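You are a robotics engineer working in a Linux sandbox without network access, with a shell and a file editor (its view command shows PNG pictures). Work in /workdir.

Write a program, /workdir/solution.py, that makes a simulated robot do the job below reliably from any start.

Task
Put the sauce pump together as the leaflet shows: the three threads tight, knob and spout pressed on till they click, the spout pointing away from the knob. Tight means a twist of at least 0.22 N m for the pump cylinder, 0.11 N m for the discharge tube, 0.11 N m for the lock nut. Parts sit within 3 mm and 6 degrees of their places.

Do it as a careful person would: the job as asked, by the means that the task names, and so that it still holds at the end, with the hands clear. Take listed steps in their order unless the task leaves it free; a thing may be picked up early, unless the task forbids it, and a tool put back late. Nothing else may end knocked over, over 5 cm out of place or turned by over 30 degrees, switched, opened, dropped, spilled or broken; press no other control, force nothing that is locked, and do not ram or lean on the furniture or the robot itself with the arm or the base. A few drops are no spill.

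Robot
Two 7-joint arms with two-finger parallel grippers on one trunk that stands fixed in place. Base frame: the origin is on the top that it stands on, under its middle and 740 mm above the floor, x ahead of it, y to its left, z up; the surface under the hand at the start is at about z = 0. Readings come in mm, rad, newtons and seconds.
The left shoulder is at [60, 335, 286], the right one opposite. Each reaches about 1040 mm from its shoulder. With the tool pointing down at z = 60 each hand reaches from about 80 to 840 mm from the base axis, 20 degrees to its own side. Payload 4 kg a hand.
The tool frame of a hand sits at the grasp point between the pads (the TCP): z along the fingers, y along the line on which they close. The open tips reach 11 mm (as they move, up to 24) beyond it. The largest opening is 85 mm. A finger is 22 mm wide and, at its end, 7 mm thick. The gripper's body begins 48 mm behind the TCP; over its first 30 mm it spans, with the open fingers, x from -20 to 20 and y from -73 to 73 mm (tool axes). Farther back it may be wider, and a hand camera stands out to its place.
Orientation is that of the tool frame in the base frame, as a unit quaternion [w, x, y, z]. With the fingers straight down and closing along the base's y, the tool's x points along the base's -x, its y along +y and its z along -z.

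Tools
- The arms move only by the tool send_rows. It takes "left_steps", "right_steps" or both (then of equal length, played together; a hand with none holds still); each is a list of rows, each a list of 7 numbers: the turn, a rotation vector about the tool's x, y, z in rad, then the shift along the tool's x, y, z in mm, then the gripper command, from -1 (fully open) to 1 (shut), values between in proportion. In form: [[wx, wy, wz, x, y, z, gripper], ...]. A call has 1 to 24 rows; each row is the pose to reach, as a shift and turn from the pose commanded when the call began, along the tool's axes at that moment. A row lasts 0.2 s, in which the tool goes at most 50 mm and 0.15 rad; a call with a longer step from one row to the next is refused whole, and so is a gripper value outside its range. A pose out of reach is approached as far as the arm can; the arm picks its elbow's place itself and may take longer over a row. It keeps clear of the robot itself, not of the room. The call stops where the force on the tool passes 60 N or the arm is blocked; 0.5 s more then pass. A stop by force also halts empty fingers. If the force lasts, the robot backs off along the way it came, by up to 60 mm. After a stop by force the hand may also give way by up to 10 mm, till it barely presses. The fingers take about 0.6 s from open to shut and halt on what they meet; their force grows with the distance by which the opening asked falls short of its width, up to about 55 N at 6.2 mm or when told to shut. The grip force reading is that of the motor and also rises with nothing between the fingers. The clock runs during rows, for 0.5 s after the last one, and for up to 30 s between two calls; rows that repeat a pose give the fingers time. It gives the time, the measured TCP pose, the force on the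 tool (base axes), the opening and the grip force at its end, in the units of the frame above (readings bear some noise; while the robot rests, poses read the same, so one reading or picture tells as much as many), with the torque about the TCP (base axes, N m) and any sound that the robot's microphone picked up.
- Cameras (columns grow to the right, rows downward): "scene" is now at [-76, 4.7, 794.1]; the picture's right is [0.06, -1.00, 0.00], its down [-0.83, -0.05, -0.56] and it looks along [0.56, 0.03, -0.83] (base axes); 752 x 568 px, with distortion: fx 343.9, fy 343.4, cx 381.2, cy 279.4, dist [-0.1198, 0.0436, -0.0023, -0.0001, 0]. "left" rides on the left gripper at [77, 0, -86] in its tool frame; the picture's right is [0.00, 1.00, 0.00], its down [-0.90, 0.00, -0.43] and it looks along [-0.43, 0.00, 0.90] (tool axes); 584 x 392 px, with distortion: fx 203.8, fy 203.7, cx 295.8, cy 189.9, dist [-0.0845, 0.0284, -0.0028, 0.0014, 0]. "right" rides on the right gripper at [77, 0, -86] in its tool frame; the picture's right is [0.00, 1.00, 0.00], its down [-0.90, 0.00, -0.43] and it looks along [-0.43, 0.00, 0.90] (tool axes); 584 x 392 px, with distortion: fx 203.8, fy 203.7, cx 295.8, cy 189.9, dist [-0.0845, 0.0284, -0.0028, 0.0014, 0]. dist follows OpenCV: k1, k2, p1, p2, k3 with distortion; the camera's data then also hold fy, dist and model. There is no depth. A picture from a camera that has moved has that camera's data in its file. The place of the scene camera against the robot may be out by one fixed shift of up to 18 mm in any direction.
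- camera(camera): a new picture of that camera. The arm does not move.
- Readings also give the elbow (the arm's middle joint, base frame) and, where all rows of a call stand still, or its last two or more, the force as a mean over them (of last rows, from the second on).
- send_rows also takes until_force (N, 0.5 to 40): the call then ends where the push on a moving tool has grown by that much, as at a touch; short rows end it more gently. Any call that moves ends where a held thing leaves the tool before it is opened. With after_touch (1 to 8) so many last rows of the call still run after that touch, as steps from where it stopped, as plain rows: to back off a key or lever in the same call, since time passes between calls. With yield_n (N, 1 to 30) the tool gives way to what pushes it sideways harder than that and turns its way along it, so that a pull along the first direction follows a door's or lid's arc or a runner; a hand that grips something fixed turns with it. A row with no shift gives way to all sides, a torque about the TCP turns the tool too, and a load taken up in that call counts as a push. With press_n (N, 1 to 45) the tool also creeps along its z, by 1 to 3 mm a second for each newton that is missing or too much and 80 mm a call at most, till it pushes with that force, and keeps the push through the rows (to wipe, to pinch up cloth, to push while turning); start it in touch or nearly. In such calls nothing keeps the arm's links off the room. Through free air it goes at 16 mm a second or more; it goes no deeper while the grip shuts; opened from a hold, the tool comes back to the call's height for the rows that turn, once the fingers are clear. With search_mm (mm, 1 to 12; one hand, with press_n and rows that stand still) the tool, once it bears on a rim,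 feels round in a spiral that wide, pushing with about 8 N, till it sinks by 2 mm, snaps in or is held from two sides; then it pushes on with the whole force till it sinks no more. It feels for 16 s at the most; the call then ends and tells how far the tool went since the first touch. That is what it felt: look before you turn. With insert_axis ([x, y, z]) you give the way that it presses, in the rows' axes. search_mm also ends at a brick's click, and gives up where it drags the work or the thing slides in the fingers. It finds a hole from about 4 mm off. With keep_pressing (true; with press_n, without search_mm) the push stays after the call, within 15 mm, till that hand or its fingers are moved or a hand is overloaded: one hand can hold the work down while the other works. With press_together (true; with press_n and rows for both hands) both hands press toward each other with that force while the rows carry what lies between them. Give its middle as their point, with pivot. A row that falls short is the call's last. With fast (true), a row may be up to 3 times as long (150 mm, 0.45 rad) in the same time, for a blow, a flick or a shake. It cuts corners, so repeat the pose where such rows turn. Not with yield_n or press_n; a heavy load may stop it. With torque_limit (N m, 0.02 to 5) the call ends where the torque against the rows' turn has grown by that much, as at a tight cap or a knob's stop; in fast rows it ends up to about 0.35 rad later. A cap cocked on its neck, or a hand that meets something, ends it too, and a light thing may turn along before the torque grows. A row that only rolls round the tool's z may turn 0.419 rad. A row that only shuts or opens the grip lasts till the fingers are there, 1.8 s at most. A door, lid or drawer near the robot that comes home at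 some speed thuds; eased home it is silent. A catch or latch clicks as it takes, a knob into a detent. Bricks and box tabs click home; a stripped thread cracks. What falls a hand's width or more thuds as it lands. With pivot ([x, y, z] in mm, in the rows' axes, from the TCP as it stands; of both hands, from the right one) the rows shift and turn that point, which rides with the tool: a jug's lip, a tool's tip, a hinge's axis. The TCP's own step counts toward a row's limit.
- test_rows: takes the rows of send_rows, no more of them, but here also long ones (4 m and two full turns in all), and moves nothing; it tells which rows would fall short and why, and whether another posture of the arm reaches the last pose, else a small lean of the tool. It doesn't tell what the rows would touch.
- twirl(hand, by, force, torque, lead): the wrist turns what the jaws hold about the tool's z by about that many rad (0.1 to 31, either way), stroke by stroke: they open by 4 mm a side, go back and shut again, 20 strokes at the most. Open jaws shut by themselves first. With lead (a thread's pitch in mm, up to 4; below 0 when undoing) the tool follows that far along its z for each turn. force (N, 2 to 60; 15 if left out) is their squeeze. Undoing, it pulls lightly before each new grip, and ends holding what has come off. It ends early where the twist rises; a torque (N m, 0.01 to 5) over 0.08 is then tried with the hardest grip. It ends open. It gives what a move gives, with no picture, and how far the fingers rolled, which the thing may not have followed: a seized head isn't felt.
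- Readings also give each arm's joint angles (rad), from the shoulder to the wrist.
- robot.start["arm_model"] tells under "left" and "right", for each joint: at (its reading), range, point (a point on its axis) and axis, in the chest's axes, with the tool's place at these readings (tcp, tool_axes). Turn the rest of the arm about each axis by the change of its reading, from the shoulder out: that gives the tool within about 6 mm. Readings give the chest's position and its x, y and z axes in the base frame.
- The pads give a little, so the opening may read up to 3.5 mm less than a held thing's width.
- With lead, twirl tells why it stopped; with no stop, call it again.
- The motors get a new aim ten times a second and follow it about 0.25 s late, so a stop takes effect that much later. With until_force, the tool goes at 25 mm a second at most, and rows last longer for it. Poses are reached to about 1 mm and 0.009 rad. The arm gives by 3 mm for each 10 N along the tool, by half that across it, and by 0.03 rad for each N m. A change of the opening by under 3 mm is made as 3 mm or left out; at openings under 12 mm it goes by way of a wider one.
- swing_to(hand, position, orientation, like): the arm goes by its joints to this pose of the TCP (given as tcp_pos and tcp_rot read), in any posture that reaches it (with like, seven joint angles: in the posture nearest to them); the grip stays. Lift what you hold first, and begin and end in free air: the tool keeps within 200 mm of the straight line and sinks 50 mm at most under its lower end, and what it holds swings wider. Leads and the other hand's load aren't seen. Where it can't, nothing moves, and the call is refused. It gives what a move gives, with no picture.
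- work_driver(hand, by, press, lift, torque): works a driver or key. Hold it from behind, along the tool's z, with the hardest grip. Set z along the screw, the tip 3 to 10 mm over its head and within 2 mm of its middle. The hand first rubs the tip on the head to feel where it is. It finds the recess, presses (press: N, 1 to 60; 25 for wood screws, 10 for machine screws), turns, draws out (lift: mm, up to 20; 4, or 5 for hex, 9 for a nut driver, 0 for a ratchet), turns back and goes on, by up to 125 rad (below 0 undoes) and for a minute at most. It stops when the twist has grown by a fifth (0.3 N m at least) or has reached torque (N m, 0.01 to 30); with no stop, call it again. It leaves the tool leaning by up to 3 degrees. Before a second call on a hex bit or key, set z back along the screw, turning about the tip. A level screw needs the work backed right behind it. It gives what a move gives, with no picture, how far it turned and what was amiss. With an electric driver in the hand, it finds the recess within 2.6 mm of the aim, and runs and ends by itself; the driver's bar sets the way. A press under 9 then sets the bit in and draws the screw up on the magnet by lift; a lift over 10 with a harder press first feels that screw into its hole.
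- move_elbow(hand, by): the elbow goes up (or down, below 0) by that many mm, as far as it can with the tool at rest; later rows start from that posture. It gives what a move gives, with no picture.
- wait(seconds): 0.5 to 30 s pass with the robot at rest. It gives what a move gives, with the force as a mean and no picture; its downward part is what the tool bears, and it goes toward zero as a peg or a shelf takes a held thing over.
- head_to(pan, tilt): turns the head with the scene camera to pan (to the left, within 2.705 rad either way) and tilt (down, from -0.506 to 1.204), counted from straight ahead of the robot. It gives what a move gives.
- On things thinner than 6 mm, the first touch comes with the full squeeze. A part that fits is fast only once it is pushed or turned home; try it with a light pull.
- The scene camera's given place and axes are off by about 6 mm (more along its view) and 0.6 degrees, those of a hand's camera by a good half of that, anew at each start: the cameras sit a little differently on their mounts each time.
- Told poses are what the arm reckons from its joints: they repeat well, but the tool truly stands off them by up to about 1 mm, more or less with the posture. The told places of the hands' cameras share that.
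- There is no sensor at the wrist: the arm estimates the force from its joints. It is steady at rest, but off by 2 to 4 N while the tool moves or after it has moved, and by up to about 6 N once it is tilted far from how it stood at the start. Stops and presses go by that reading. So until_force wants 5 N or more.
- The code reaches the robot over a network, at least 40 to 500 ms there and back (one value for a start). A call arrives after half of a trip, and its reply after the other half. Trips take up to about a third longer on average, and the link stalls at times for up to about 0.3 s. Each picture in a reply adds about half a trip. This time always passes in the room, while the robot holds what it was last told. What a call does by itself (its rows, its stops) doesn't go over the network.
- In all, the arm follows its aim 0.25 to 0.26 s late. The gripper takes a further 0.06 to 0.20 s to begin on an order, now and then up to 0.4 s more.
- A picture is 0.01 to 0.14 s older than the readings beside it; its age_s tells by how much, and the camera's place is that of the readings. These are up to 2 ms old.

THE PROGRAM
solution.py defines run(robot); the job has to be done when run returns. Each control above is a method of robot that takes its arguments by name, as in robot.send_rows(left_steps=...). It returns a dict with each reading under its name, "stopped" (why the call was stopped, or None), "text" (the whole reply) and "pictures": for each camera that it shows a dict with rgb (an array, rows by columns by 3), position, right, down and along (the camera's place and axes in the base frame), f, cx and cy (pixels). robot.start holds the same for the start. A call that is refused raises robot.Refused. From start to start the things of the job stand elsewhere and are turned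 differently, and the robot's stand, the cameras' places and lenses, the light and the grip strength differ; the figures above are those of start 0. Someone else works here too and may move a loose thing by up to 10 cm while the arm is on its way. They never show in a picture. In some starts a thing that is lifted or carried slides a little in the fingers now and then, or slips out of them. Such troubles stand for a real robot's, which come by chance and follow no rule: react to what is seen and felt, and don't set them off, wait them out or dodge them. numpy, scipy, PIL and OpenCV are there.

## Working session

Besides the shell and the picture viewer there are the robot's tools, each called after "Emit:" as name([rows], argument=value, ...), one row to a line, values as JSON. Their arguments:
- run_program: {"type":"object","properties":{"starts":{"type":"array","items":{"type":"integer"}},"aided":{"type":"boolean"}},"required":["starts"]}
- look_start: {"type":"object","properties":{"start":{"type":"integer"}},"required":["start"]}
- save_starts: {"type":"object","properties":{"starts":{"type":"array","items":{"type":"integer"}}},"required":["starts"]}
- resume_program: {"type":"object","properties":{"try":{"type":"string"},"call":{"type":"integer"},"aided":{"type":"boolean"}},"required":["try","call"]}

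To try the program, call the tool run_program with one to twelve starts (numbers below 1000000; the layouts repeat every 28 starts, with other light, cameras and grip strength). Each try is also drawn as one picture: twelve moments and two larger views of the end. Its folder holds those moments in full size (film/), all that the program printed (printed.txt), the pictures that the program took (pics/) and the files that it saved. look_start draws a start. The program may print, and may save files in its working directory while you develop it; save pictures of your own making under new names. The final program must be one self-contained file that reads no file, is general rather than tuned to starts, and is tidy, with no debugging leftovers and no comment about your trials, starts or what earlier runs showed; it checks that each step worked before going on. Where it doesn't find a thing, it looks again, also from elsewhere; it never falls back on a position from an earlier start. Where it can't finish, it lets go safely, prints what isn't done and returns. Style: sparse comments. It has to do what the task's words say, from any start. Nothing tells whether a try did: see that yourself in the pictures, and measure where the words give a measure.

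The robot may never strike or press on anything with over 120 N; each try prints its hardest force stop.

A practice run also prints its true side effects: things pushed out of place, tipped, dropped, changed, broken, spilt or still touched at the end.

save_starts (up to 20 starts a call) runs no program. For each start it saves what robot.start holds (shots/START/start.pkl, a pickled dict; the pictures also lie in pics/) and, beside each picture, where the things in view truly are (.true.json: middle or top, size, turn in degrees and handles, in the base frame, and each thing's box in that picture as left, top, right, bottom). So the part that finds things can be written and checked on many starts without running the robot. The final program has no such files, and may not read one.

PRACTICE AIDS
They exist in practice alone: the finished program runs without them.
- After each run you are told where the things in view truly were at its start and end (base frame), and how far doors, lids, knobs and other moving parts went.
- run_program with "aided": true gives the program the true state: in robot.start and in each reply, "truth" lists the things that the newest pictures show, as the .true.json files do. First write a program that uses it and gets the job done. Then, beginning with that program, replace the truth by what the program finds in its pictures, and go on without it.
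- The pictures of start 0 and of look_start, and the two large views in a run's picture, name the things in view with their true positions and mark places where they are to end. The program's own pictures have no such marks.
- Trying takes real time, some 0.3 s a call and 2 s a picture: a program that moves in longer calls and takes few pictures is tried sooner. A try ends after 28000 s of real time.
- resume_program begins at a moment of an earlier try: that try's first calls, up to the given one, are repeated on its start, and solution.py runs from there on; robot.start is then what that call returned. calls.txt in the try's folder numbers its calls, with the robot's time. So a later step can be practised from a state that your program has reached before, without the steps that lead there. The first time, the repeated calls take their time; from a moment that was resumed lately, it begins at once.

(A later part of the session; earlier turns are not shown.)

```bash
cd /workdir && cat src/f_vision.py src/e_shapes.py; cat exp/dev.py exp/x1.py
```

```text
COLOURS = ("red", "blue", "white", "black", "steel", "brass", "wire")
OPEN_FINGERS = lines(*[(np.multiply(a, (1, side, 1)), np.multiply(b, (1, side, 1))) for side in (1, -1) for a, b in (
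    ((-10.1, 42.6, 7), (-10.1, 42.6, -17)), ((-8.5, 42.6, 9), (7.5, 42.6, 9)), ((9.2, 43.5, 9), (9.2, 50, 9)),
    ((9.2, 50.9, 7), (9.2, 50.9, -24)), ((9.2, 45.45, 7), (9.2, 45.45, -24)), ((9.2, 46.3, -26.1), (9.2, 50, -26.1)))])


def ramp(x, low, high):
    return np.clip((x - low) / (high - low), 0, 1)


class View:
    """A picture with its camera; a hand's picture also knows where that hand stood."""

    def __init__(self, picture, arm=None):
        self.rgb, self.arm = np.ascontiguousarray(picture["rgb"], np.uint8), arm
        self.told = told_place(picture)
        self.focal = np.array([picture["f"], picture.get("fy", picture["f"])])
        self.centre = np.array([picture["cx"], picture["cy"]])
        self.dist = np.array(picture.get("dist", np.zeros(5)), float)
        self.error = np.eye(4)
        self.blinds = []
        if arm:
            self.tool, self.hand = self.told @ inverse(arm.mount), hand_solids(arm.width)
            self.blinds = [s.moved(self.tool) for s in self.hand + (arm.part.solids(arm.held) if arm.part else [])]

    @property
    def place(self):
        return self.error @ self.told @ (self.arm.correction if self.arm else np.eye(4))

    @property
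    def eye(self):
        return self.place[:3, 3]

    def in_hand(self, blinded=True):
        """The same view in the frame of its tool."""
        view = copy.copy(self)
        view.told, view.error, view.blinds = self.arm.mount, np.eye(4), self.hand * blinded
        return view

    def project(self, points):
        T = self.place
        p = (points - T[:3, 3]) @ T[:3, :3]
        depth = np.maximum(p[..., 2], 1e-3)
        x, y = np.clip(p[..., 0] / depth, -4, 4), np.clip(p[..., 1] / depth, -4, 4)
        k1, k2, p1, p2, k3 = self.dist
        r = x * x + y * y
        s = 1 + r * (k1 + r * (k2 + r * k3))
        return np.stack([x * s + 2 * p1 * x * y + p2 * (r + 2 * x * x),
                         y * s + p1 * (r + 2 * y * y) + 2 * p2 * x * y], -1) * self.focal + self.centre

    def sees(self, points, solids=(), border=4):
        uv, eye = self.project(points), self.eye
        seen = (uv > border).all(axis=1) & (uv < np.array(self.rgb.shape[1::-1]) - 1 - border).all(axis=1)
        if seen.any():
            middle = points[seen].mean(axis=0)
            spread = np.linalg.norm(points[seen] - middle, axis=1).max() + 2
            for grow, group in ((0.8, self.blinds), (-0.3, solids)):
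                for solid in group:
                    share = np.clip((solid.T[:3, 3] - middle) @ (eye - middle) / norm(eye - middle) ** 2, 0, 1)
                    if norm(middle + share * (eye - middle) - solid.T[:3, 3]) < spread + norm(solid.half):
                        seen &= ~solid.hides(points, eye, grow)
        return seen

    @cached_property
    def tones(self):
        """Logarithmic colours, with the colour differences stressed."""
        rgb = cv2.GaussianBlur(self.rgb.astype(np.float32), (0, 0), 0.5)
        level = np.percentile(self.rgb[::4, ::4, 1], 70)
        mix = np.array([[0.33, 0.34, 0.33], [0.7, -0.7, 0], [0.3, 0.3, -0.6]], np.float32)
        return np.log(rgb + np.float32(0.5 * level + 5)) @ mix.T

    @cached_property
    def grain(self):
        """How finely patterned the picture is round each pixel."""
        grey = self.tones[..., 0]
        fine = np.abs(grey - cv2.medianBlur(grey, 5))
        return (cv2.GaussianBlur(np.minimum(fine, 0.08), (0, 0), 2.0) * 10)[..., None]

    @cached_property
    def colours(self):
        """How well each pixel suits each of the COLOURS, 0 to 255."""
        r, g, b = np.moveaxis(self.rgb.astype(np.float32) + 6, 2, 0)
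        small = cv2.resize(self.rgb, None, fx=0.25, fy=0.25, interpolation=cv2.INTER_AREA)
        around = cv2.resize(cv2.medianBlur(small, 25), r.shape[::-1]).astype(np.float32) + 6
        level = np.maximum(around.max(axis=2), 0.8 * np.percentile(small.max(axis=2), 70))
        top = np.maximum(np.maximum(r, g), b)
        pale = ramp(np.minimum(np.minimum(r, g), b) / top, 0.45, 0.65)
        return np.dstack([np.uint8(255 * suits) for suits in (
            ramp(r / g, 1.7, 2.2) * ramp(b / g, 0.5, 0.75),
            ramp(b / r, 1.35, 1.8),
            pale * ramp(np.maximum(b / around[..., 2], g / around[..., 1] - 0.03), 1.02, 1.25) * ramp(top / level, 0.7, 0.95),
            ramp(top / level, 0.85, 0.55) * ramp(b / top, 0.35, 0.6) * ramp(r / top, 0.45, 0.6),
            pale,
            np.maximum(ramp(b / r, 0.72, 0.55) * ramp(g / r, 0.45, 0.6), 0.8 * ramp(top, 225, 250)),
            ramp(self.grain[..., 0], 0.1, 0.3) * ramp(cv2.blur(b, (5, 5)) / cv2.blur(top, (5, 5)), 0.3, 0.5))])


def sample(image, uv):
    flat = uv.reshape(-1, uv.shape[-2], 2).astype(np.float32)
    values = cv2.remap(image, flat, None, cv2.INTER_LINEAR, borderMode=cv2.BORDER_REPLICATE)
    return values.reshape(uv.shape[:-1] + image.shape[2:])


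class Evidence:
    """The picture edges near a shape's outline in one view."""

    def __init__(self, shape, T, view, reach, solids=(), layer="tones"):
        points, tangents, weights = shape.edges(apply(inverse(T), view.eye))
        points, tangents = apply(T, points), tangents @ T[:3, :3].T
        seen = view.sees(points, solids) if len(points) else np.zeros(0, bool)
        self.points, tangents, self.weights = points[seen], tangents[seen], weights[seen]
        self.share = seen.mean() if len(points) else 0.0
        if not seen.any():
            return
        uv = self.uv = view.project(self.points)
        slopes = (view.project(self.points[:, None] + 0.1 * np.eye(3)) - uv[:, None]) / 0.1
        along = unit((tangents[:, :, None] * slopes).sum(1))
        across = along[:, ::-1] * (1, -1)
        self.pull = (slopes * across[:, None]).sum(2)
        reach = min(24.0, 2.0 + reach * np.median(np.linalg.norm(self.pull, axis=1)))
        ticks = np.arange(-int(reach * 2) - 2, int(reach * 2) + 3) / 2
        grid = uv[:, None, None] + np.array([-1.2, 0, 1.2])[:, None, None] * along[:, None, None]
        tones = sample(getattr(view, layer), grid + ticks[:, None] * across[:, None, None]).mean(axis=1)
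        steep = np.linalg.norm(tones[:, 2:] - tones[:, :-2], axis=2)
        left, mid, right = steep[:, :-2], steep[:, 1:-1], steep[:, 2:]
        peaks = np.where((mid > left) & (mid >= right), mid, 0)
        offsets = ticks[2:-2] + 0.25 * (left - right) / np.minimum(left - 2 * mid + right, -1e-6)
        best = np.argsort(-peaks, axis=1)[:, :6]
        peaks, self.offsets = np.take_along_axis(peaks, best, 1), np.take_along_axis(offsets, best, 1)
        self.strengths = peaks**2 / (peaks**2 + 0.035**2) * (0.7 + 0.3 * peaks / (peaks + 0.15))

    def rates(self, pivot):
        """Pixels that each point moves per mm and per rad of a motion about the pivot."""
        return np.hstack([self.pull, np.cross(self.points - pivot, self.pull)])


def motion(step, pivot):
    R = rot(step[3:])
    return pose(pivot + step[:3] - R @ pivot, R)


def agreement(found, moves, width):
    offsets, strengths, _ = found
    return strengths * np.exp(-0.5 * ((offsets - moves[..., None]) / width) ** 2)


def pooled(evidence):
    return [np.concatenate([getattr(e, key) for e in evidence]) for key in ("offsets", "strengths", "weights")]


def snap(found, J, x, pulled, widths):
    """Robust least squares: the x, in units of its prior spread, that lays the outline on the edges."""
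    offsets, _, weights = found
    for width in widths:
        match = agreement(found, J @ x, width)
        total = match.sum(axis=1)
        target = (match * offsets).sum(axis=1) / (total + 1e-9)
        w = 0.3 * weights * match.max(axis=1) / (total + 0.25) / max(width, 0.6) ** 2
        information = J.T @ (J * w[:, None]) + np.eye(len(x))
        x = np.linalg.solve(information, J.T @ (w * target) - pulled)
    return x


def scan(found, J, pulled, tries):
    """A random search for the best x, narrowing round the best ones so far."""
    offsets, strengths, weights = found
    keep = np.random.default_rng(0).permutation(len(J))[:260]
    ticks = np.arange(-26, 26.1, 0.5, dtype=np.float32)
    table = agreement((offsets[keep, None], strengths[keep, None], None), ticks, 1.0).max(axis=2)
    table = (table * weights[keep, None] / weights[keep].sum()).astype(np.float32)
    rng, best = np.random.default_rng(1), np.zeros((1, J.shape[1]))
    for spread in (0.8, 0.35, 0.15):
        x = np.vstack([best, best[rng.integers(len(best), size=tries)] + spread * rng.normal(size=(tries, J.shape[1]))])
        index = np.clip((x @ J[keep].T) * 2 + 52.5, 0, 104).astype(int)
        value = table[np.arange(len(keep)), index].sum(axis=1) - 0.006 * ((x + pulled) ** 2).sum(axis=1)
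        best = x[np.argsort(-value)[:8]]
    return best[0]


def freedom(shift, turn=0.0, axes=None):
    """Columns of the motions that a fit may make, each as large as its expected error."""
    axes = np.eye(3) if axes is None else axes
    columns = np.zeros((6, 6))
    columns[:3, :3], columns[3:, 3:] = axes * shift, axes * turn
    return columns[:, np.abs(columns).sum(axis=0) > 0]


def fit(shape, T, views, free, solids=(), pivot=None, layer="tones", tries=500):
    """Moves a shape from T till its outline lies on the edges in the views. Gives the pose and its support, 0 to 1."""
    points = np.vstack([shape.creases[:, :3], shape.limbs[:, :3]])
    pivot = apply(T, (points.min(axis=0) + points.max(axis=0)) / 2 if pivot is None else pivot)
    size = np.linalg.norm(apply(T, points) - pivot, axis=1).max()
    reach = 1.6 * np.abs(free[:3]).max() + size * np.abs(free[3:]).max()
    total, placed, support = np.zeros(free.shape[1]), T, 0.0
    for stage, widths in enumerate(((1.2, 0.9, 0.7), (1.0, 0.8, 0.6, 0.6), (0.6, 0.5, 0.5))):
        evidence = [Evidence(shape, placed, v, (reach, min(reach, 2.0), 0.5)[stage], solids, layer) for v in views]
        evidence = [e for e in evidence if len(e.points) > 7]
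        if not evidence:
            return T, 0.0
        found = pooled(evidence)
        J = np.vstack([e.rates(pivot + (free @ total)[:3]) for e in evidence]) @ free
        x = scan(found, J, total, tries) if stage == 0 and tries else np.zeros(len(total))
        x = snap(found, J, x, total, widths)
        total += x
        placed = motion(free @ total, pivot) @ T
        support = agreement(found, J @ x, 0.7).max(axis=1) @ found[2] / (found[2].sum() + 5)
    return placed, float(support)


def adjust(shape, T, views, doubt, solids=()):
    """Finds the board's pose and the errors of the cameras' mounts, from views with open hands.

    doubt: how far the views may disagree.
    """
    arms = list({v.arm.name: v.arm for v in views}.values())
    fingers = [v.in_hand(False) for arm in arms for v in [v for v in views if v.arm is arm][-2:]]
    board, mount, wobble = freedom((12, 12, 0.4), (0, 0, 0.02)), freedom(3.0, 0.007), freedom(0.35, 0.0012)
    starts = [a.correction for a in arms]
    total = np.zeros(4 + 6 * len(arms) + 6 * len(views))
    origin, placed = T[:3, 3], T
    for stage, (reach, widths) in enumerate(((0.3, (12, 6, 3, 2, 1.5)), (1.5, (1, 0.8, 0.6)), (0.5, (0.6, 0.5, 0.5)))):
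        evidence, rows = [], []
        for k, view in enumerate(views + fingers):
            on_board = k < len(views)
            seen, at, hiding = (shape, placed, solids) if on_board else (OPEN_FINGERS, np.eye(4), ())
            free = freedom((doubt, doubt, doubt / 3), doubt / 1000) if on_board else freedom(doubt / 2)
            alone = at if stage else fit(seen, at, [view], free, hiding)[0]
            e = Evidence(seen, alone, view, reach, hiding)
            if len(e.points) > 7:
                e.offsets += (e.pull * (e.points - apply(at @ inverse(alone), e.points))).sum(axis=1, keepdims=True)
                J, a, b = np.zeros((len(e.points), len(total))), 4 + 6 * arms.index(view.arm), 4 + 6 * (len(arms) + k)
                own = -e.rates(view.eye)
                J[:, a:a + 6] = own @ np.kron(np.eye(2), view.place[:3, :3]) @ mount
                if on_board:
                    J[:, :4], J[:, b:b + 6] = e.rates(origin) @ board, own @ wobble
                evidence.append(e)
                rows.append(J)
        found, J = pooled(evidence), np.vstack(rows)
        x = snap(found, J, np.zeros(len(total)), total, widths)
        total += x
        placed = motion(board @ total[:4], origin) @ T
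        steps = total[4:].reshape(-1, 6)
        for arm, start, step in zip(arms, starts, steps):
            arm.correction = start @ motion(mount @ step, np.zeros(3))
        for view, step in zip(views, steps[len(arms):]):
            view.error = motion(wobble @ step, view.told[:3, 3])
    return placed, float(agreement(found, J @ x, 0.7).max(axis=1) @ found[2] / found[2].sum())
class Shape:
    """A rigid thing in its own frame.

    creases: point, tangent, the normals of the two faces, 1 if convex, weight.
    limbs: points on an axis (centre, axis, radius, slope) whose outline depends on the view.
    """

    def __init__(self, creases=(), limbs=(), solids=()):
        self.creases, self.limbs = np.reshape(creases, (-1, 14)), np.reshape(limbs, (-1, 8))
        self.solids = list(solids)

    def __add__(self, other):
        return Shape(np.vstack([self.creases, other.creases]), np.vstack([self.limbs, other.limbs]),
                     self.solids + other.solids)

    def moved(self, T):
        creases, limbs = self.creases.copy(), self.limbs.copy()
        creases[:, :3], limbs[:, :3] = apply(T, creases[:, :3]), apply(T, limbs[:, :3])
        creases[:, 3:12] = (creases[:, 3:12].reshape(-1, 3) @ T[:3, :3].T).reshape(-1, 9)
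        limbs[:, 3:6] = limbs[:, 3:6] @ T[:3, :3].T
        return Shape(creases, limbs, [s.moved(T) for s in self.solids])

    def around(self, point, radius):
        """The edges near a point."""
        return Shape(*(rows[np.linalg.norm(rows[:, :3] - point, axis=1) < radius] for rows in (self.creases, self.limbs)),
                     self.solids)

    def edges(self, eye):
        """Points, tangents and weights of the edges seen from the eye."""
        c = self.creases
        sight = unit(eye - c[:, :3])
        facing = np.stack([(sight * c[:, 6:9]).sum(1), (sight * c[:, 9:12]).sum(1)])
        seen = np.where(c[:, 12] > 0, facing.max(0) > 0.12, facing.min(0) > 0.2)
        weight = c[:, 13] * np.where(facing.min(0) > 0.1, 0.5, 1.0)
        centre, axis, radius, slope = self.limbs[:, :3], self.limbs[:, 3:6], self.limbs[:, 6], self.limbs[:, 7]
        ahead = ((eye - centre) * axis).sum(1)
        across = eye - centre - ahead[:, None] * axis
        cosine = (radius + slope * ahead) / (np.linalg.norm(across, axis=1) + 1e-9)
        keep = np.abs(cosine) < 0.93
        points, tangents, weights = [c[seen, :3]], [c[seen, 3:6]], [weight[seen]]
        for side in (-1, 1):
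< truncated lines 289-293 >
...re), axis), axis=1)[keep])
        points, tangents, weights = np.vstack(points), np.vstack(tangents), np.concatenate(weights)
        free = np.ones(len(points), bool)
        for solid in self.solids:
            free &= ~solid.hides(points, eye, -0.5)
        return points[free], tangents[free], weights[free]


def lathe(*profile, spacing=2.5):
    """A turned part from its outline (radius, height): bottom bore, up the outside, top bore."""
    p = np.array(profile, float)
    ways = unit(np.diff(p, axis=0))
    creases, limbs, solids = [], [], []
    for k, (r, z) in enumerate(p):
        before, after = ways[max(k - 1, 0)], ways[min(k, len(ways) - 1)]
        plain = before @ after > 0.99
        convex = plain or before[0] * after[1] - before[1] * after[0] > 0
        for a in np.linspace(0, 2 * np.pi, max(16, int(2 * np.pi * r / spacing)), endpoint=False) if r else ():
            out = heading(a)
            creases.append([*(r * out + z * UP), *np.cross(UP, out), *(before[1] * out - before[0] * UP),
                            *(after[1] * out - after[0] * UP), convex, 2.0 if plain else 1.0 if convex else 0.6])
    for (r0, z0), (r1, z1) in zip(p, p[1:]):
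        if z1 > z0:
            count = int(np.hypot(z1 - z0, r1 - r0) / spacing)
            for s in (np.arange(count) + 0.5) / max(count, 1):
                limbs.append([0, 0, z0 + s * (z1 - z0), *UP, r0 + s * (r1 - r0), (r1 - r0) / (z1 - z0)])
            cuts = np.linspace((r0, z0), (r1, z1), 2 + int(abs(r1 - r0) / 3))
            solids += [Solid(pose((0, 0, (a[1] + b[1]) / 2)), (min(a[0], b[0]), (b[1] - a[1]) / 2))
                       for a, b in zip(cuts, cuts[1:])]
    return Shape(creases, limbs, solids)


def block(centre, half, spacing=4.0):
    """A box with its upper and upright edges."""
    half, basis, creases = np.array(half, float), np.eye(3), []
    for k in range(3):
        i, j = (k + 1) % 3, (k + 2) % 3
        for si, sj in ((1, 1), (1, -1), (-1, 1), (-1, -1)):
            n1, n2 = si * basis[i], sj * basis[j]
            count = int(2 * half[k] / spacing)
            for s in (np.arange(count) + 0.5) / max(count, 1) * 2 - 1:
                creases.append([*(centre + half * (n1 + n2 + s * basis[k])), *basis[k], *n1, *n2, 1,
                                0.4 if min(n1[2], n2[2]) < 0 else 1.0])
    return Shape(creases, (), [Solid(pose(centre), half)])


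def hole(centre, radius, facing=1):
    ring = lathe((radius + 1, 0), (radius, 0)) if facing > 0 else lathe((radius, 0), (radius + 1, 0))
    return Shape(ring.creases[np.abs(np.hypot(*ring.creases[:, :2].T) - radius) < 0.1]).moved(pose(centre))


def lines(*ends, spacing=2.5):
    """Straight edges that show from the side of +x."""
    return Shape([[*point, *unit(np.subtract(b, a)), *EX, *EX, 1, 2.0] for a, b in ends
                  for point in np.linspace(a, b, 3 + int(norm(np.subtract(b, a)) / spacing))])


def ball(radius):
    k = np.arange(18)
    z = (k + 0.5) / 18
    axes = np.column_stack([np.sqrt(1 - z**2) * np.cos(2.4 * k), np.sqrt(1 - z**2) * np.sin(2.4 * k), z])
    return Shape((), [[0, 0, radius, *a, radius, 0] for a in axes], [Solid(pose(UP * radius), (0.7 * radius,) * 2)])


def pipe(corners, radius, spacing=2.5):
    corners, limbs, solids = np.array(corners, float), [], []
    for a, b in zip(corners, corners[1:]):
        count = max(1, int(norm(b - a) / spacing))
        limbs += [[*(a + (b - a) * (k + 0.5) / count), *unit(b - a), radius, 0] for k in range(count)]
        solids.append(Solid(pose((a + b) / 2, axes_from(b - a)), (radius, norm(b - a) / 2)))
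    end = hole((0, 0, 0), radius).moved(pose(corners[-1], axes_from(corners[-1] - corners[-2])))
    end.creases[:, 9:12], end.creases[:, 13] = unit(end.creases[:, :3] - corners[-1]), 1.0
    return Shape((), limbs, solids) + end
import pickle,time,os,glob,json,traceback,functools,sys
np.set_printoptions(suppress=True,precision=2,linewidth=200)
LOG=open('log.txt','a',buffering=1)
CALLS=[0]; THUMBS=[]; BENCH=[None]
_p=print
def log(*a): _p(f"[{BENCH[0].state['clock']:.0f}s c{CALLS[0]}]",*a,file=LOG)
class Spy:
    def __init__(s,r): s.r=r; s.start=r.start; s.Refused=r.Refused
    def __getattr__(s,n):
        f=getattr(s.r,n)
        def g(**k):
            CALLS[0]+=1
            try: r=f(**k)
            except s.Refused as e: log('REFUSED',n,e); raise
            if n!='camera':
                extra=[l for l in r['text'].splitlines() if not re.match(r'(clock|left_|right_|chest|head|left joints|right joints)',l) and l.strip()]
                extra=[l for l in extra if 'as was asked' not in l and 'amount asked' not in l]
                if extra or n not in('send_rows','move_elbow'): log('  >',n,{a:b for a,b in k.items() if 'steps' not in a and a not in('position','orientation','like')},' | '.join(extra).replace('the commanded pose','').replace(' is now the measured one','')[:300].split('now lies')[0])
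            return r
        return g
def thumb(view,items,c,text,half=45,solids=()):
    x,y=np.clip(np.int32(view.project(np.array(c,float))),0,[583,391]); x0,y0=x-half,y-half; sc=240/(2*half)
    im=cv2.copyMakeBorder(view.rgb[...,::-1],300,300,300,300,0)[y0+300:y0+300+2*half,x0+300:x0+300+2*half]
    im=cv2.resize(im,(240,240),interpolation=cv2.INTER_CUBIC)
    for k,(shape,T) in enumerate(items):
        p,_,_=shape.edges(apply(inverse(T),view.eye)); p=apply(T,p)
        for uv in view.project(p[view.sees(p,solids)]) if len(p) else ():
            cv2.circle(im,tuple(np.int32(((uv-(x0,y0)+.5)*sc-.5)*8)),7,((0,255,0),(255,0,255),(255,255,0))[k%3],-1,cv2.LINE_AA,3)
    text=f'{len(THUMBS)} {text}'
    cv2.putText(im,text,(2,13),0,.45,(0,0,0),3); cv2.putText(im,text,(2,13),0,.45,(255,255,255),1)
    os.makedirs('th',exist_ok=True); cv2.imwrite(f'th/{len(THUMBS):03d}.jpg',im); THUMBS.append(text); return len(THUMBS)-1
def half_for(view,part,T): return int(np.clip(1.15*part.size*204/norm(view.eye-apply(T,part.middle))+12,35,150))
def inB(T,p=(0,0,0)): return apply(inverse(BENCH[0].board)@T,p).round(1)
def tilt(T): return round(float(np.degrees(np.arccos(np.clip(T[2,2],-1,1)))),1)
def after(cls,name):
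    def deco(h):
        f=getattr(cls,name)
        @functools.wraps(f)
        def g(s,*a,**k):
            t=time.process_time()
            try: r=f(s,*a,**k)
            except (Trouble,Dropped) as e: log('  !',name,e); raise
            h(s,r,time.process_time()-t,*a,**k); return r
        setattr(cls,name,g)
    return deco
@after(Bench,'search')
def _(s,r,t,views,*a): log(f'search {t:.1f}s',len(views),'views; missing',[p.name for p in s.loose() if p.T is None])
@after(Bench,'get_bearings')
def _(s,r,t):
    log(f'bearings {t:.1f}s',s.board[:3,3],[(a.correction[:3,3]) for a in s.arms.values()])
    log('  ',' | '.join(f'{p.name} {inB(p.T,p.middle).round().astype(int)} t{tilt(p.T):.0f}' for p in s.parts.values() if p.T is not None))
@after(Bench,'recheck')
def _(s,r,t,*a):
    if r: log('GONE',[apply(inverse(s.board),c).round() for c in r],[p.name for p in s.loose() if p.T is None])
@after(Handler,'next_move')
def _(s,r,t,part,seat):
    (arm,way,T,end),final=r; G=T@way[0]; E=end@way[0]
    log(f'plan {part.name} {t:.1f}s',arm.name,'final' if final else f'to {inB(end)} t{tilt(end)}','w',way[1],'pitch',round(180-tilt(way[0])),'tool tilt',round(180-tilt(G)),'->',round(180-tilt(E)),'from',inB(T,part.middle),'t',tilt(T))
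@after(Handler,'examine')
def _(s,r,t,part,views):
    k=[thumb(v,[(part.shape,part.T)],part.centre,part.name,half_for(v,part,part.T)) for v in views]
    log(f'examine {part.name} {t:.1f}s',r,inB(part.T,part.middle),'t',tilt(part.T),'like %.2f'%settle_on(part,part.T,views,s.things(part),1.,s.board)[1],'th',k)
@after(Handler,'take')
def _(s,r,t,arm,part,way):
    if r: log('taken',part.name,'width %.1f/%.1f now %.1f'%(arm.gripped,way[1],arm.width),'grip',s.state[arm.name+'_gripper_force'])
_mh=Handler.measure_held
def mh(s,arm,views,*a):
    h=arm.held; r=_mh(s,arm,views,*a); p=arm.part; v=views[-1].in_hand()
    k=thumb(v,[(p.shape,arm.held)],apply(arm.held,p.middle),'held '+p.name,half_for(v,p,arm.held))
    log('held',p.name,'%.2f'%r,'d',apply(arm.held,p.middle)-apply(h,p.middle),np.degrees(rotvec(arm.held[:3,:3]@h[:3,:3].T)).round(1),'end',arm.held[:3,3],'th',k); return r
Handler.measure_held=mh
import types
_m=sys.modules['solmod']=types.ModuleType('solmod')
for _c in (Arm,Part,Ball,Seal,Plate,Spout,Solid,Shape,Kinematics,View): _c.__module__='solmod'; setattr(_m,_c.__name__,_c)
def save(s,tag):
    d={k:v for k,v in s.__dict__.items() if k!='robot'}; r=s.robot; d['state']={k:v for k,v in s.state.items() if k!='pictures'}
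    for a in s.arms.values(): a.robot=a.rig=None
    pickle.dump((d,CALLS[0],s.state['clock']),open(f'ck_{CALLS[0]}.pkl','wb'))
    for a in s.arms.values(): a.robot,a.rig=r,s
    log('=== checkpoint',tag)
VIEWS=[]
_pic=Arm.picture
def pic(arm):
    v=_pic(arm); os.makedirs('vw',exist_ok=True); d={k:x for k,x in v.__dict__.items() if k not in('arm','rgb')}; d['png']=cv2.imencode('.png',v.rgb)[1]; d['hand']=arm.name
    pickle.dump(d,open(f'vw/{CALLS[0]}.pkl','wb')); return v
Arm.picture=pic
def begin(robot,cls):
    r=Spy(robot)
    if 'arm_model' in robot.start and robot.start['clock']==0:
        s=BENCH[0]=cls(r); return s,True
    st=os.getcwd().split('start')[-1]; C=[]
    for f in sorted(glob.glob(f'/workdir/runs/*_start{st}/ck_*.pkl'))[::-1][:60]:
        try: d,c,clock=pickle.load(open(f,'rb'))
        except Exception: continue
        C.append((abs(clock-robot.start['clock'])+sum(norm(np.subtract(d['state'][h+'_tcp_pos'],robot.start[h+'_tcp_pos'])) for h in HANDS),f))
    d,c,clock=pickle.load(open(min(C)[1],'rb')); print('checkpoint',min(C))
    s=BENCH[0]=cls.__new__(cls); s.released=set(); s.__dict__.update(d); s.robot=r; s.state=robot.start; CALLS[0]=c
    for a in s.arms.values(): a.robot,a.rig=r,s; a.touched=False; a.kin.low[3]=0.2
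    if isinstance(getattr(s,'last',None),str): s.last=s.arms[s.last]
    for p in kit():
        q=s.parts[p.name]; q.__class__=p.__class__; q.__dict__.update({k:v for k,v in p.__dict__.items() if k not in('T','seat')})
    return s,False
def truth(s,cam,*names):
    T=s.robot.camera(camera=cam).get('truth') or []
    return [(t['name'][-8:],apply(inverse(s.board),t['centre']).round(1).tolist(),t['yaw'],t['tilt'],t['foot_top_z']) for t in T if t['name'] in names]
TW=[]; YAWS=[True]
_send=Arm.send
def send(arm,goals,**o):
    r=_send(arm,goals,**o)
    if 'press_n' in o and len(goals)==1: 
        x='%.0f'%(100*arm.reading('torque')[2])
        if AIDED[0] and YAWS[0]:
            T={t['name']:t['yaw'] for t in arm.robot.camera(camera=arm.name).get('truth') or []}; n=TN.get(arm.part.name,arm.part.name)
            x+=f":{T.get(n,'?')}/{T.get('pump body','?')}"
        TW.append(x)
    elif 'press_n' in o: log('   stroke',len(goals),'z %.1f'%arm.T[2,3],'F',arm.force.round(),'M %.2f'%arm.reading('torque')[2],'w',arm.width,'STOP' if r else '')
    return r
Arm.send=send
TN={'white ball':'large valve ball','blue ball':'small valve ball','seal':'cylinder seal','cylinder':'pump cylinder','first collar':'gauging collar','second collar':'gauging collar','spring':'return spring','washer':'spring washer','knob':'pump knob','spout':'pump spout'}
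AIDED=[False]
def tr(s,arm,*parts): return truth(s,arm.name,*[TN.get(n,n) for n in parts]) if AIDED[0] else ''
def st(s,arm,tag='',*more):
    log(tag,'tcp',inB(arm.T),'yaw %.1f t%.1f'%(np.degrees(np.arctan2(arm.T[1,0],arm.T[0,0])),180-tilt(arm.T)),'F',arm.force,'w',arm.width,*more)
@after(Assembler,'sight_pump')
def _(s,r,t,V):
    shape=s.pump(); top=apply(s.body.T,(0,0,max(q.seat[2,3]+q.height for q in s.mounted())*.7)); s.V=V
    log(f'pump {t:.1f}s sup {s.support:.2f} moved {r:.1f}',inB(s.body.T)[:2],np.degrees(rotvec((inverse(s.board)@s.body.T)[:3,:3]))[2].round(1),[thumb(v,[(shape,s.body.T)],top,'pump',90) for v in V])
@after(Assembler,'sight_mouth')
def _(s,r,t,V,u,mouth):
    v=V[-1]; near=s.pump().around(np.array([u,0,mouth]),30.); log('mouth off (tool)',v.tool[:3,:3].T@r,[thumb(v,[(near,shifted(s.body.T,r))],apply(s.body.T,(u,0,mouth)),'mouth',40)])
@after(Assembler,'probe')
def _(s,r,t,arm,entry,depth):
    x=''
    if AIDED[0]:
        L=s.robot.camera(camera=arm.name).get('truth') or []; T={t['name']:t for t in L}; p=arm.part; n=TN.get(p.name,p.name)
        me=min([t for t in L if t['name']==n],key=lambda t:norm(np.array(t['centre'])-arm.T[:3,3]),default=None); end=apply(inverse(s.body.T),(arm.T@arm.held)[:3,3])
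        tg='discharge tube' if p.name in('lock nut','spout') else 'plunger' if end[2]>112 and p.name!='plunger' else 'pump cylinder' if p.name=='plunger' else 'pump body'
        if me and tg in T:
            c=np.array(T[tg]['centre'],float)
            if tg=='pump body': c+=heading(np.radians(T[tg]['yaw']))*(BIG_PORT if end[0]<0 else SMALL_PORT)
            if p.name=='bridge plate': c+=s.body.T[:3,0]*24
            if p.name=='spout': c+=s.body.T[:3,0]*28.3
            lev=axes_from(UP,np.cross(entry[:3,1],UP)); e=lev.T@(np.array(me['centre'])-c); x=f"ERR {e[0]:.1f} {e[1]:.1f} tilt {me['tilt']} z {me['foot_top_z']} tgtilt {T[tg]['tilt']}"
    log(f'   probe {arm.part.name} sunk {r:.1f}/{depth:.1f} end',apply(inverse(s.body.T),(arm.T@arm.held)[:3,3]).round(1),'F',arm.force.round(),x)
@after(Assembler,'holds_fast')
def _(s,r,t,arm): log('   fast',r)
@after(Assembler,'push')
def _(s,r,t,arm,lowest,limit): log('   push',*PU,'lowest %.1f'%lowest,'w',arm.width,'CLICK' if s.clicked() else 'no click',tr(s,arm,'knob','spout','pump body')); PU.clear()
PU=[]
_mv=Arm.move
def mv(arm,*g,**o):
    r=_mv(arm,*g,**o)
    if o.get('shift')==1.0: PU.append('%.1f:%.0f'%(arm.T[2,3],arm.force[2]))
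    return r
Arm.move=mv
@after(Assembler,'insert')
def _(s,r,t,arm,*a): pass
@after(Assembler,'tighten')
def _(s,r,t,arm,n,enough,press): log('   tighten',r,'need %.2f'%enough,*TW,tr(s,arm,arm.part.name,'pump body','bridge plate')); TW.clear()
_ins=Assembler.inspect
def ins(s,part):
    ok,D=_ins(s,part); T=part.T@D; like=s.likeness
    log(f'inspect {part.name} like {like:.2f} d',D[:3,3].round(1),'rot',np.degrees(rotvec(D[:3,:3])).round(1),[thumb(v,[(part.shape,T)],apply(T,part.middle),'is '+part.name,half_for(v,part,T)) for v in s.V],ok); return ok,D
Assembler.inspect=ins
@after(Assembler,'carry_out')
def _(s,r,t,name,*a):
    log(tr(s,s.last,name,'pump body',*(['bridge plate','plunger'] if name in('lock nut','guide bush','spout') else []))); s.V=None; save(s,name)
_print=print
def print(*a,**k):
    _print(*a,**k)
    if not k and BENCH[0]: log('PRINT',*a)
def run(robot):
    s,fresh=begin(robot,Assembler); P=s.parts; AIDED[0]='truth' in s.robot.camera(camera='left')
    try:
        if fresh: s.get_bearings(); save(s,'bearings')
        for name,*step in s.steps():
            if P[name].seat is None: s.carry_out(name,*step)
        print('DONE')
    except Exception: log(traceback.format_exc()); print(traceback.format_exc()[-200:])
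    if s.fixtures: s.stand_clear()
```

```bash
cd /workdir && cp -r src src_bak_049 && cat t_p.py | head -40; export OMP_NUM_THREADS=1 OPENBLAS_NUM_THREADS=1; python3 t_p.py 2>&1 | tail -40; cat off.py ed.py; ls runs/049_start14
```

```text
import glob,re,ast,numpy as np
for f in sorted(glob.glob('runs/04[89]*/log.txt')):
    L=open(f).read().replace('np.float64','').splitlines(); out=[]
    def show(l):
        m=re.search(r"\[\('.*\)\]",l)
        if not m: return '-'
        T={t[0]:t for t in ast.literal_eval(m[0])}
        if 'ge plate' not in T or 'ump body' not in T: return '-'
        p,b=T['ge plate'],T['ump body']; a=np.radians(b[2]-135); d=np.array(p[1][:2])-b[1][:2]
        return '%+.0f (%.1f %.1f)'%(p[2]-b[2],d@[np.cos(a),np.sin(a)],d@[-np.sin(a),np.cos(a)])
    for i,l in enumerate(L):
        if re.search('checkpoint (bridge|lock nut|guide|spout)',l): out.append(l.split()[-1]+' '+show(L[i-1]))
        if 'tighten' in l and 'lock nut' in l: out.append('t '+show(l))
        if 'inspect bridge' in l: out.append('seen '+re.sub(r' +',' ',l.split(' d ')[1].split('] [')[0]))
    if out: print(f[5:-8],' | '.join(out))
048_start12 seen [ 1. -0.9 0.3] rot [-0.3 0.1 0.4 | plate +1 (1.4 0.0) | t +0 (0.7 0.7) | nut +0 (0.7 0.7) | bush +0 (0.7 0.7) | spout +0 (0.0 0.0)
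048_start13 seen [ 0.3 -1.4 0.5] rot [ 0.1 -0.6 -0.2 | plate +1 (1.4 -1.4) | t +0 (1.4 0.0) | nut -1 (1.4 0.0) | bush -1 (1.4 0.0)
048_start14 seen [-0.6 0. -0.3] rot [-0.1 -0.5 1.4 | plate +1 (-1.4 -0.1) | t +0 (-0.7 0.6) | t -1 (-0.1 1.4) | nut -2 (-0.1 1.4) | bush -1 (-0.1 1.4)
048_start15 seen [ 0. -0.4 0.1] rot [-0.6 -0.9 -0.  | plate +0 (-0.5 -0.8) | t -1 (0.3 -1.5) | nut -1 (0.3 -1.5) | bush -1 (0.3 -1.5)
048_start16 seen [-0.4 -0.6 0. ] rot [ 0.1 -0.7 0.3 | plate +0 (-0.7 -0.7)
048_start17 seen [ 0.3 0.1 -0. ] rot [-0.1 -0.7 1.  | plate +0 (-0.7 0.7) | t -1 (0.7 0.7) | nut -2 (0.7 0.7) | bush -2 (0.7 0.7)
048_start18 seen [-0. -1.3 -0.1] rot [ 0.1 -0.8 0.3 | plate +1 (0.0 -1.4) | t +0 (0.7 -0.7) | nut +0 (0.7 -0.7) | bush +0 (0.0 -1.4)
048_start19 seen [ 0.1 -1.3 0.4] rot [ 0.7 -0.6 -0.4 | plate +0 (-1.3 -1.5) | t +0 (-0.6 -0.7) | nut +0 (-0.6 -0.7) | bush +0 (-0.6 -0.7) | spout +0 (-0.6 -0.7)
048_start20 seen [ 0.6 -0.3 1.1] rot [ 0. -0.4 -1.1 | plate +0 (0.7 0.8)
048_start21 seen [-0.1 -2.3 -0. ] rot [-0.1 -0.7 0.6 | plate +2 (0.8 -2.1) | t +2 (0.0 -1.4) | nut +2 (0.0 -1.4) | bush +2 (0.0 -1.4) | spout +2 (0.0 -1.4)
048_start22 seen [-0.6 -0.5 0.6] rot [ 0.1 -0.5 0.1 | plate +0 (0.0 0.0) | t -1 (-0.7 -0.7) | nut -1 (0.0 0.0) | bush -1 (0.0 0.0) | spout -1 (-0.7 -0.7)
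048_start23 seen [-0.1 -1.3 -0.3] rot [-0. -0.8 -2.  | plate -1 (-0.7 -0.7) | t -3 (-0.7 0.7) | nut -3 (-0.7 0.7) | bush -3 (-0.7 0.7) | spout -2 (0.0 0.0)
049_start13 seen [ 0.3 -1.3 0.4] rot [-0.1 -0.6 0.1 | plate +0 (0.7 -0.7) | t -1 (1.4 0.0) | nut -1 (1.4 0.0) | bush -1 (0.7 -0.7) | spout -1 (1.4 0.0)
049_start14 seen [ 0.5 0.4 -0.2] rot [-0.5 -0.8 -2.7 | plate -2 (0.7 0.7) | t -3 (0.7 2.1) | t -4 (0.5 3.5) | nut -4 (0.5 3.5) | bush -4 (1.4 2.9) | spout -3 (0.6 2.1)
049_start15 seen [-0.3 -0.7 0.1] rot [-0.4 -0.9 0.3 | plate +0 (-0.8 0.6) | t -1 (0.6 0.9) | nut -1 (0.6 0.9) | bush -1 (0.6 0.9) | spout -1 (0.0 0.0)
049_start16 seen [-0.4 -1.4 0.1] rot [ 0. -0.1 0.5 | plate +1 (-0.6 -2.2) | t -19 (1.5 12.1) | nut -18 (1.5 12.1) | bush -8 (1.4 6.2) | spout -7 (0.4 4.5)
049_start17 seen [-0.5 -1.2 0.4] rot [-0.3 -0.5 0.  | plate +0 (0.7 -0.6) | t -2 (-0.8 0.6) | nut -2 (-0.8 0.6) | bush -2 (-0.8 0.6) | spout +1 (-0.6 -0.8)
049_start18 seen [-0.1 -0.4 -0.1] rot [-0.2 -1.1 0.2 | plate +0 (-0.7 -0.7) | t +1 (0.7 -0.7) | t -2 (0.7 0.7) | nut -2 (0.7 0.7) | bush -2 (0.7 0.7) | spout -2 (0.0 0.0)
049_start20 seen [ 0.2 -1.1 1.3] rot [ 0. -0.4 -0.4 | plate +2 (0.7 -0.7) | t +0 (1.4 0.2) | nut +0 (1.4 0.2) | bush +0 (1.4 0.2) | spout +0 (0.7 0.8)
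049_start25 seen [1.7 0.2 0. ] rot [-1. -0.7 1.2 | plate +0 (0.7 0.7) | t +0 (0.7 -0.7) | t -2 (-0.1 1.5) | nut -2 (-0.1 1.5) | bush -2 (-0.1 1.5) | spout -2 (0.7 0.7)
049_start27 seen [-0.4 -1.2 -0.4] rot [-0.5 -0.9 0.7 | plate +2 (0.1 -1.5) | t +1 (0.1 -1.4) | t +0 (0.8 -0.6) | nut +0 (0.8 -0.6) | bush -1 (0.8 -0.6) | spout +0 (0.1 -1.4)
049_start8 seen [ 0.1 -1.1 0.3] rot [ 0.3 -0.6 -0.2 | plate +0 (0.7 -0.8) | t +0 (1.4 0.1) | nut -1 (1.4 0.1) | bush +0 (1.4 0.1) | spout +0 (0.8 -0.6)
"""offline access to checkpoints and saved views"""
import lib,sys,pickle,glob
from dv import *
sys.modules['solmod']=lib
np.set_printoptions(suppress=True,precision=2,linewidth=200)
def ck(run,c,cls=None):
    d,_,_=pickle.load(open(glob.glob(f'runs/*{run}/ck_{c}.pkl')[-1],'rb')); cls=cls or getattr(lib,'Assembler',Handler)
    s=cls.__new__(cls); s.__dict__.update(d)
    for a in s.arms.values(): a.rig=s
    for p in kit(): s.parts[p.name].__dict__.update({k:v for k,v in p.__dict__.items() if k not in('T','seat')})
    return s
def vw(s,run,c):
    d=pickle.load(open(glob.glob(f'runs/*{run}/vw/{c}.pkl')[-1],'rb')); v=View.__new__(View); v.__dict__.update(d); v.rgb=cv2.imdecode(d['png'],1); v.arm=s.arms[d['hand']]; v.hand=[b.moved(inverse(v.tool)) for b in v.blinds[:12]]; return v
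def sub(f,a,b):
    f=f if '/' in f else [x for x in __import__('glob').glob('/workdir/src/'+f+'_*.py')][0]
    s=open(f).read(); assert s.count(a)==1,(f,a,s.count(a)); open(f,'w').write(s.replace(a,b))
def between(f,a,z,b):
    f=f if '/' in f else [x for x in __import__('glob').glob('/workdir/src/'+f+'_*.py')][0]
    s=open(f).read(); i=s.index(a); j=s.index(z,i+1) if z else len(s); open(f,'w').write(s[:i]+b+s[j:])
calls.txt
ck_107.pkl
ck_1327.pkl
ck_1382.pkl
ck_139.pkl
ck_1430.pkl
ck_1476.pkl
ck_1548.pkl
ck_1617.pkl
ck_1735.pkl
ck_287.pkl
ck_422.pkl
ck_452.pkl
ck_53.pkl
ck_545.pkl
ck_79.pkl
ck_877.pkl
film
film.png
log.txt
pics
printed.txt
solution.py
th
vw
```

```bash
cd /workdir && grep -n "plan lock nut" -A75 runs/049_start14/log.txt | cut -c1-420 | grep -v "  > " | head -60; cat t_g2.py
```

```text
122:[891s c545] plan lock nut 1.8s right to [-132.   54.   16.] t0.0 w 27.2 pitch 45 tool tilt 2 -> 45 from [-129.1  102.    14.5] t 46.6
123-[903s c550] examine lock nut 0.4s True [-128.7  102.9   12.5] t 39.2 like 0.98 th [78, 79]
124-[912s c556] taken lock nut width 26.7/27.2 now 26.7 grip 38.7
125-[917s c558] held lock nut 0.46 d [-0.29  0.06  0.16] [ 0.1  0.5 -0.1] end [ 9.6  -0.02 24.77] th 80
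126:[922s c562] plan lock nut 0.4s right final w 27.2 pitch 0 tool tilt 0 -> 0 from [-132.   54.   18.] t 0.0
127-[930s c567] examine lock nut 0.5s True [-134.6   54.7   18. ] t 0.0 like 1.10 th [81, 82]
128-[939s c573] taken lock nut width 28.0/27.2 now 28.0 grip 39.0
129-[948s c577] pump 0.4s sup 0.50 moved 0.6 [-4.1 -4.4] -1.9 [83, 84]
130-[948s c577] held lock nut 0.60 d [-0.35 -0.16  0.02] [-0.  -1.5 -0. ] end [-0.66 -0.2  26.14] th 85
131-[948s c577] mouth off (tool) [-0.69  0.15 -0.  ] [86]
132-[957s c585]    probe lock nut sunk 0.0/32.0 end [ 37.7   0.8 161. ] F [1. 1. 3.] ERR -0.0 1.0 tilt 1 z [161.0, 174.0] tgtilt 0
133-[967s c594]    probe lock nut sunk 31.0/32.0 end [ 39.3   0.1 130. ] F [3. 1. 5.] ERR 0.0 0.0 tilt 0 z [130.0, 142.0] tgtilt 0
134-[971s c595]    stroke 8 z 154.2 F [-1. -2. 13.] M -0.01 w 28.0 
135-[976s c599]    fast True
136-[989s c607]    stroke 9 z 153.9 F [-2. -4. 13.] M 0.08 w 26.7 
137-[1003s c616]    stroke 9 z 151.0 F [-2. -3. 14.] M 0.07 w 26.5 
138-[1016s c625]    stroke 9 z 151.6 F [-3. -1. 13.] M 0.04 w 26.5 
139-[1032s c635]    stroke 9 z 152.6 F [-3. -2. 15.] M -0.02 w 27.6 
140-[1046s c644]    stroke 9 z 151.2 F [-2. -0. 14.] M -0.02 w 27.6 
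141-[1059s c651]    stroke 9 z 150.7 F [ 1.  0. 14.] M 0.08 w 26.5 
142-[1074s c660]    stroke 9 z 150.2 F [ 0. -2. 15.] M 0.08 w 26.5 
143-[1086s c667]    stroke 9 z 150.1 F [-2. -2. 14.] M 0.15 w 26.7 
144-[1101s c676]    stroke 9 z 149.7 F [ 0. -0. 13.] M -0.01 w 26.5 
145-[1114s c685]    stroke 9 z 149.1 F [-1.  1. 13.] M 0.00 w 26.5 
146-[1128s c694]    stroke 9 z 146.2 F [-2. -1. 14.] M 0.02 w 26.5 
147-[1140s c701]    stroke 9 z 146.7 F [-0. -1. 14.] M 0.05 w 26.5 
148-[1155s c710]    stroke 9 z 146.9 F [-1.  0. 13.] M 0.03 w 26.7 
149-[1168s c718]    stroke 9 z 145.7 F [-0.  0. 13.] M 0.07 w 26.7 
150-[1185s c727]    stroke 9 z 146.0 F [-1. -0. 13.] M 0.04 w 28.0 
151-[1199s c736]    stroke 9 z 145.6 F [ 1.  0. 14.] M 0.05 w 26.5 
152-[1213s c745]    stroke 9 z 145.4 F [ 0.  3. 13.] M 0.08 w 28.0 
153-[1258s c815]    tighten False need 0.16 8:-48.0/133.0 13:-55.0/133.0 11:-58.0/133.0 3:-61.0/133.0 -1:-63.0/133.0 1:-66.0/133.0 -3:-68.0/133.0 -4:-71.0/133.0 -1:-74.0/133.0 3:-77.0/133.0 1:-79.0/133.0 -2:-82.0/133.0 -3:-84.0/133.0 10:-87.0/133.0 6:-90.0/133.0 11:-92.0/133.0 -2:-95.0/133.0 7:-98.0/133.0 1:-100.0/133.0 8:-103.0/133.0 0:-105.0/133.0 -1:-108.0/133.0 -1:-111.0/133.0 7:-113.0/133.0 9:-116.0/133.0 11:-11
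154-[1291s c868]    tighten True need 0.16 4:-131.0/133.0 -1:-127.0/132.0 -4:-129.0/132.0 7:-132.0/132.0 0:-134.0/132.0 2:-137.0/132.0 5:-139.0/132.0 7:-141.0/132.0 1:-144.0/132.0 -8:-146.0/132.0 -5:-149.0/132.0 -4:-152.0/132.0 12:-154.0/132.0 9:-157.0/132.0 10:-159.0/132.0 7:-162.0/132.0 13:-164.0/132.0 18:-167.0/132.0 23:-169.0/132.0 17:-171.0/132.0 31:-172.0/132.0 52:-174.0/132.0 [('ge plate', [-3.7, -2.9, 119.5],
155-[1305s c876] pump 1.8s sup 0.42 moved 1.2 [-3.8 -5.6] -4.7 [87, 88]
156-[1305s c876] inspect lock nut like 0.90 d [-0.3 -0.  -0.2] rot [-0.4  0.4 -0. ] [89, 90] True
157-[1305s c877] [('plunger', [-28.4, -5.0, 134.5], -162.0, 0, [50.0, 218.0]), ('ge plate', [-3.7, -2.9, 119.5], 128.0, 0, [116.0, 121.0]), ('lock nut', [33.8, -7.9, 127.5], -174.0, 0, [121.0, 133.0]), ('ump body', [-4.4, -6.4, 25.5], 132.0, 0, [12.0, 38.0])]
158-[1305s c877] === checkpoint lock nut
159-[1305s c877] plan guide bush 2.2s right final w 28 pitch 25 tool tilt 25 -> 25 from [-224.5 -164.    20.4] t 0.4
160-[1321s c883] examine guide bush 0.7s True [-223.8 -164.3   19.5] t 0.0 like 1.22 th [91, 92]
161-[1331s c889] taken guide bush width 28.0/28.0 now 28.0 grip 19.0
162-[1340s c893] pump 0.4s sup 0.63 moved 3.0 [-4.  -2.6] -8.4 [93, 94]
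163-[1340s c893] held guide bush 0.56 d [ 0.18 -0.33  0.1 ] [ 0.  -0.4 -0. ] end [-4.5  -0.33 30.64] th 95
164-[1340s c893] mouth off (tool) [0. 0. 0.] [96]
165-[1349s c901]    probe guide bush sunk -0.3/88.5 end [-24.5  -1.  218.7] F [1. 2. 1.] ERR -0.2 6.4 tilt 0 z [218.0, 234.0] tgtilt 0
166-[1356s c909]    probe guide bush sunk 0.0/88.5 end [-23.5  -0.5 218.5] F [3. 1. 2.] ERR 0.6 5.8 tilt 0 z [218.0, 234.0] tgtilt 0
167-[1362s c915]    probe guide bush sunk 0.0/88.5 end [-25.6  -0.5 218.5] F [1. 1. 2.] ERR -1.6 6.2 tilt 0 z [218.0, 233.0] tgtilt 0
168-[1370s c923]    probe guide bush sunk 0.2/88.5 end [-24.2  -0.  218.3] F [1. 1. 1.] ERR -0.2 6.4 tilt 1 z [218.0, 234.0] tgtilt 0
169-[1377s c931]    probe guide bush sunk 0.3/88.5 end [-24.2  -1.5 218.2] F [1. 2. 1.] ERR -0.0 5.0 tilt 0 z [218.0, 233.0] tgtilt 0
170-[1386s c937] pump 0.4s sup 0.62 moved 0.3 [-4.  -2.9] -7.7 [97, 98]
171-[1386s c937] held guide bush 0.55 d [0.01 0.03 0.01] [-0.  -0.6 -0. ] end [-4.66 -0.3  30.85] th 99
172-[1386s c937] mouth off (tool) [0. 0. 0.] [100]
173-[1395s c945]    probe guide bush sunk 0.1/88.5 end [-24.   -0.1 218.4] F [ 1. -0. -0.] ERR -0.1 6.4 tilt 1 z [218.0, 234.0] tgtilt 0
174-[1403s c953]    probe guide bush sunk 0.2/88.5 end [-23.9  -0.2 218.3] F [2. 0. 1.] ERR 0.7 5.8 tilt 0 z [218.0, 233.0] tgtilt 0
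175-[1410s c961]    probe guide bush sunk 0.1/88.5 end [-25.1   0.  218.4] F [2. 0. 1.] ERR -0.7 5.6 tilt 0 z [218.0, 233.0] tgtilt 0
176-[1418s c969]    probe guide bush sunk 0.0/88.5 end [-24.3   0.9 218.5] F [1. 0. 1.] ERR -0.1 6.4 tilt 0 z [218.0, 233.0] tgtilt 0
177-[1425s c977]    probe guide bush sunk 0.3/88.5 end [-24.   -1.7 218.2] F [2. 1. 0.] ERR -0.6 4.2 tilt 1 z [218.0, 234.0] tgtilt 0
178-[1432s c985]    probe guide bush sunk 0.3/88.5 end [-22.2   0.1 218.2] F [1. 1. 1.] ERR 2.1 6.0 tilt 1 z [218.0, 234.0] tgtilt 0
179-[1440s c993]    probe guide bush sunk 0.4/88.5 end [-26.1  -0.3 218.1] F [ 1.  2. -1.] ERR -2.1 5.4 tilt 1 z [218.0, 234.0] tgtilt 0
180-[1447s c1001]    probe guide bush sunk 0.3/88.5 end [-22.6   0.1 218.2] F [1. 2. 1.] ERR 1.3 6.6 tilt 1 z [218.0, 234.0] tgtilt 0
181-[1452s c1005]    probe guide bush sunk 0.3/88.5 end [-25.2  -1.5 218.2] F [1. 1. 1.] ERR -0.6 4.2 tilt 1 z [218.0, 234.0] tgtilt 0
from off import *
import time
for run,c,n in (('048_start16',471,'lock nut'),('048_start20',462,'lock nut')):
    s=ck(run,c); p=s.parts[n]
    for a in s.arms.values():
        W=p.grasps(False); eff=a.effort; c1,_=s.chances(a,p,p.T,W); a.effort=lambda T,so:np.zeros(len(T)); c2,S=s.chances(a,p,p.T,W); a.effort=eff
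        f=lambda c:sorted({round(np.degrees(np.arccos(-w[0][2,2]))) for w,k in zip(W,c) if np.isfinite(k)})
        print(a.name,np.isfinite(c1).sum(),np.isfinite(c2).sum(),len(c1),f(c1),f(c2))
    print([ (apply(inverse(s.board),x).round(),round(k,2)) for x,k in s.free_spots(p)])
    pl=s.put_down_places(p,p.rests()[2:],SPINS[::2]); print(len(pl))
    print([round(s.cost_after(p,T,None),1) for T,_ in pl])
```

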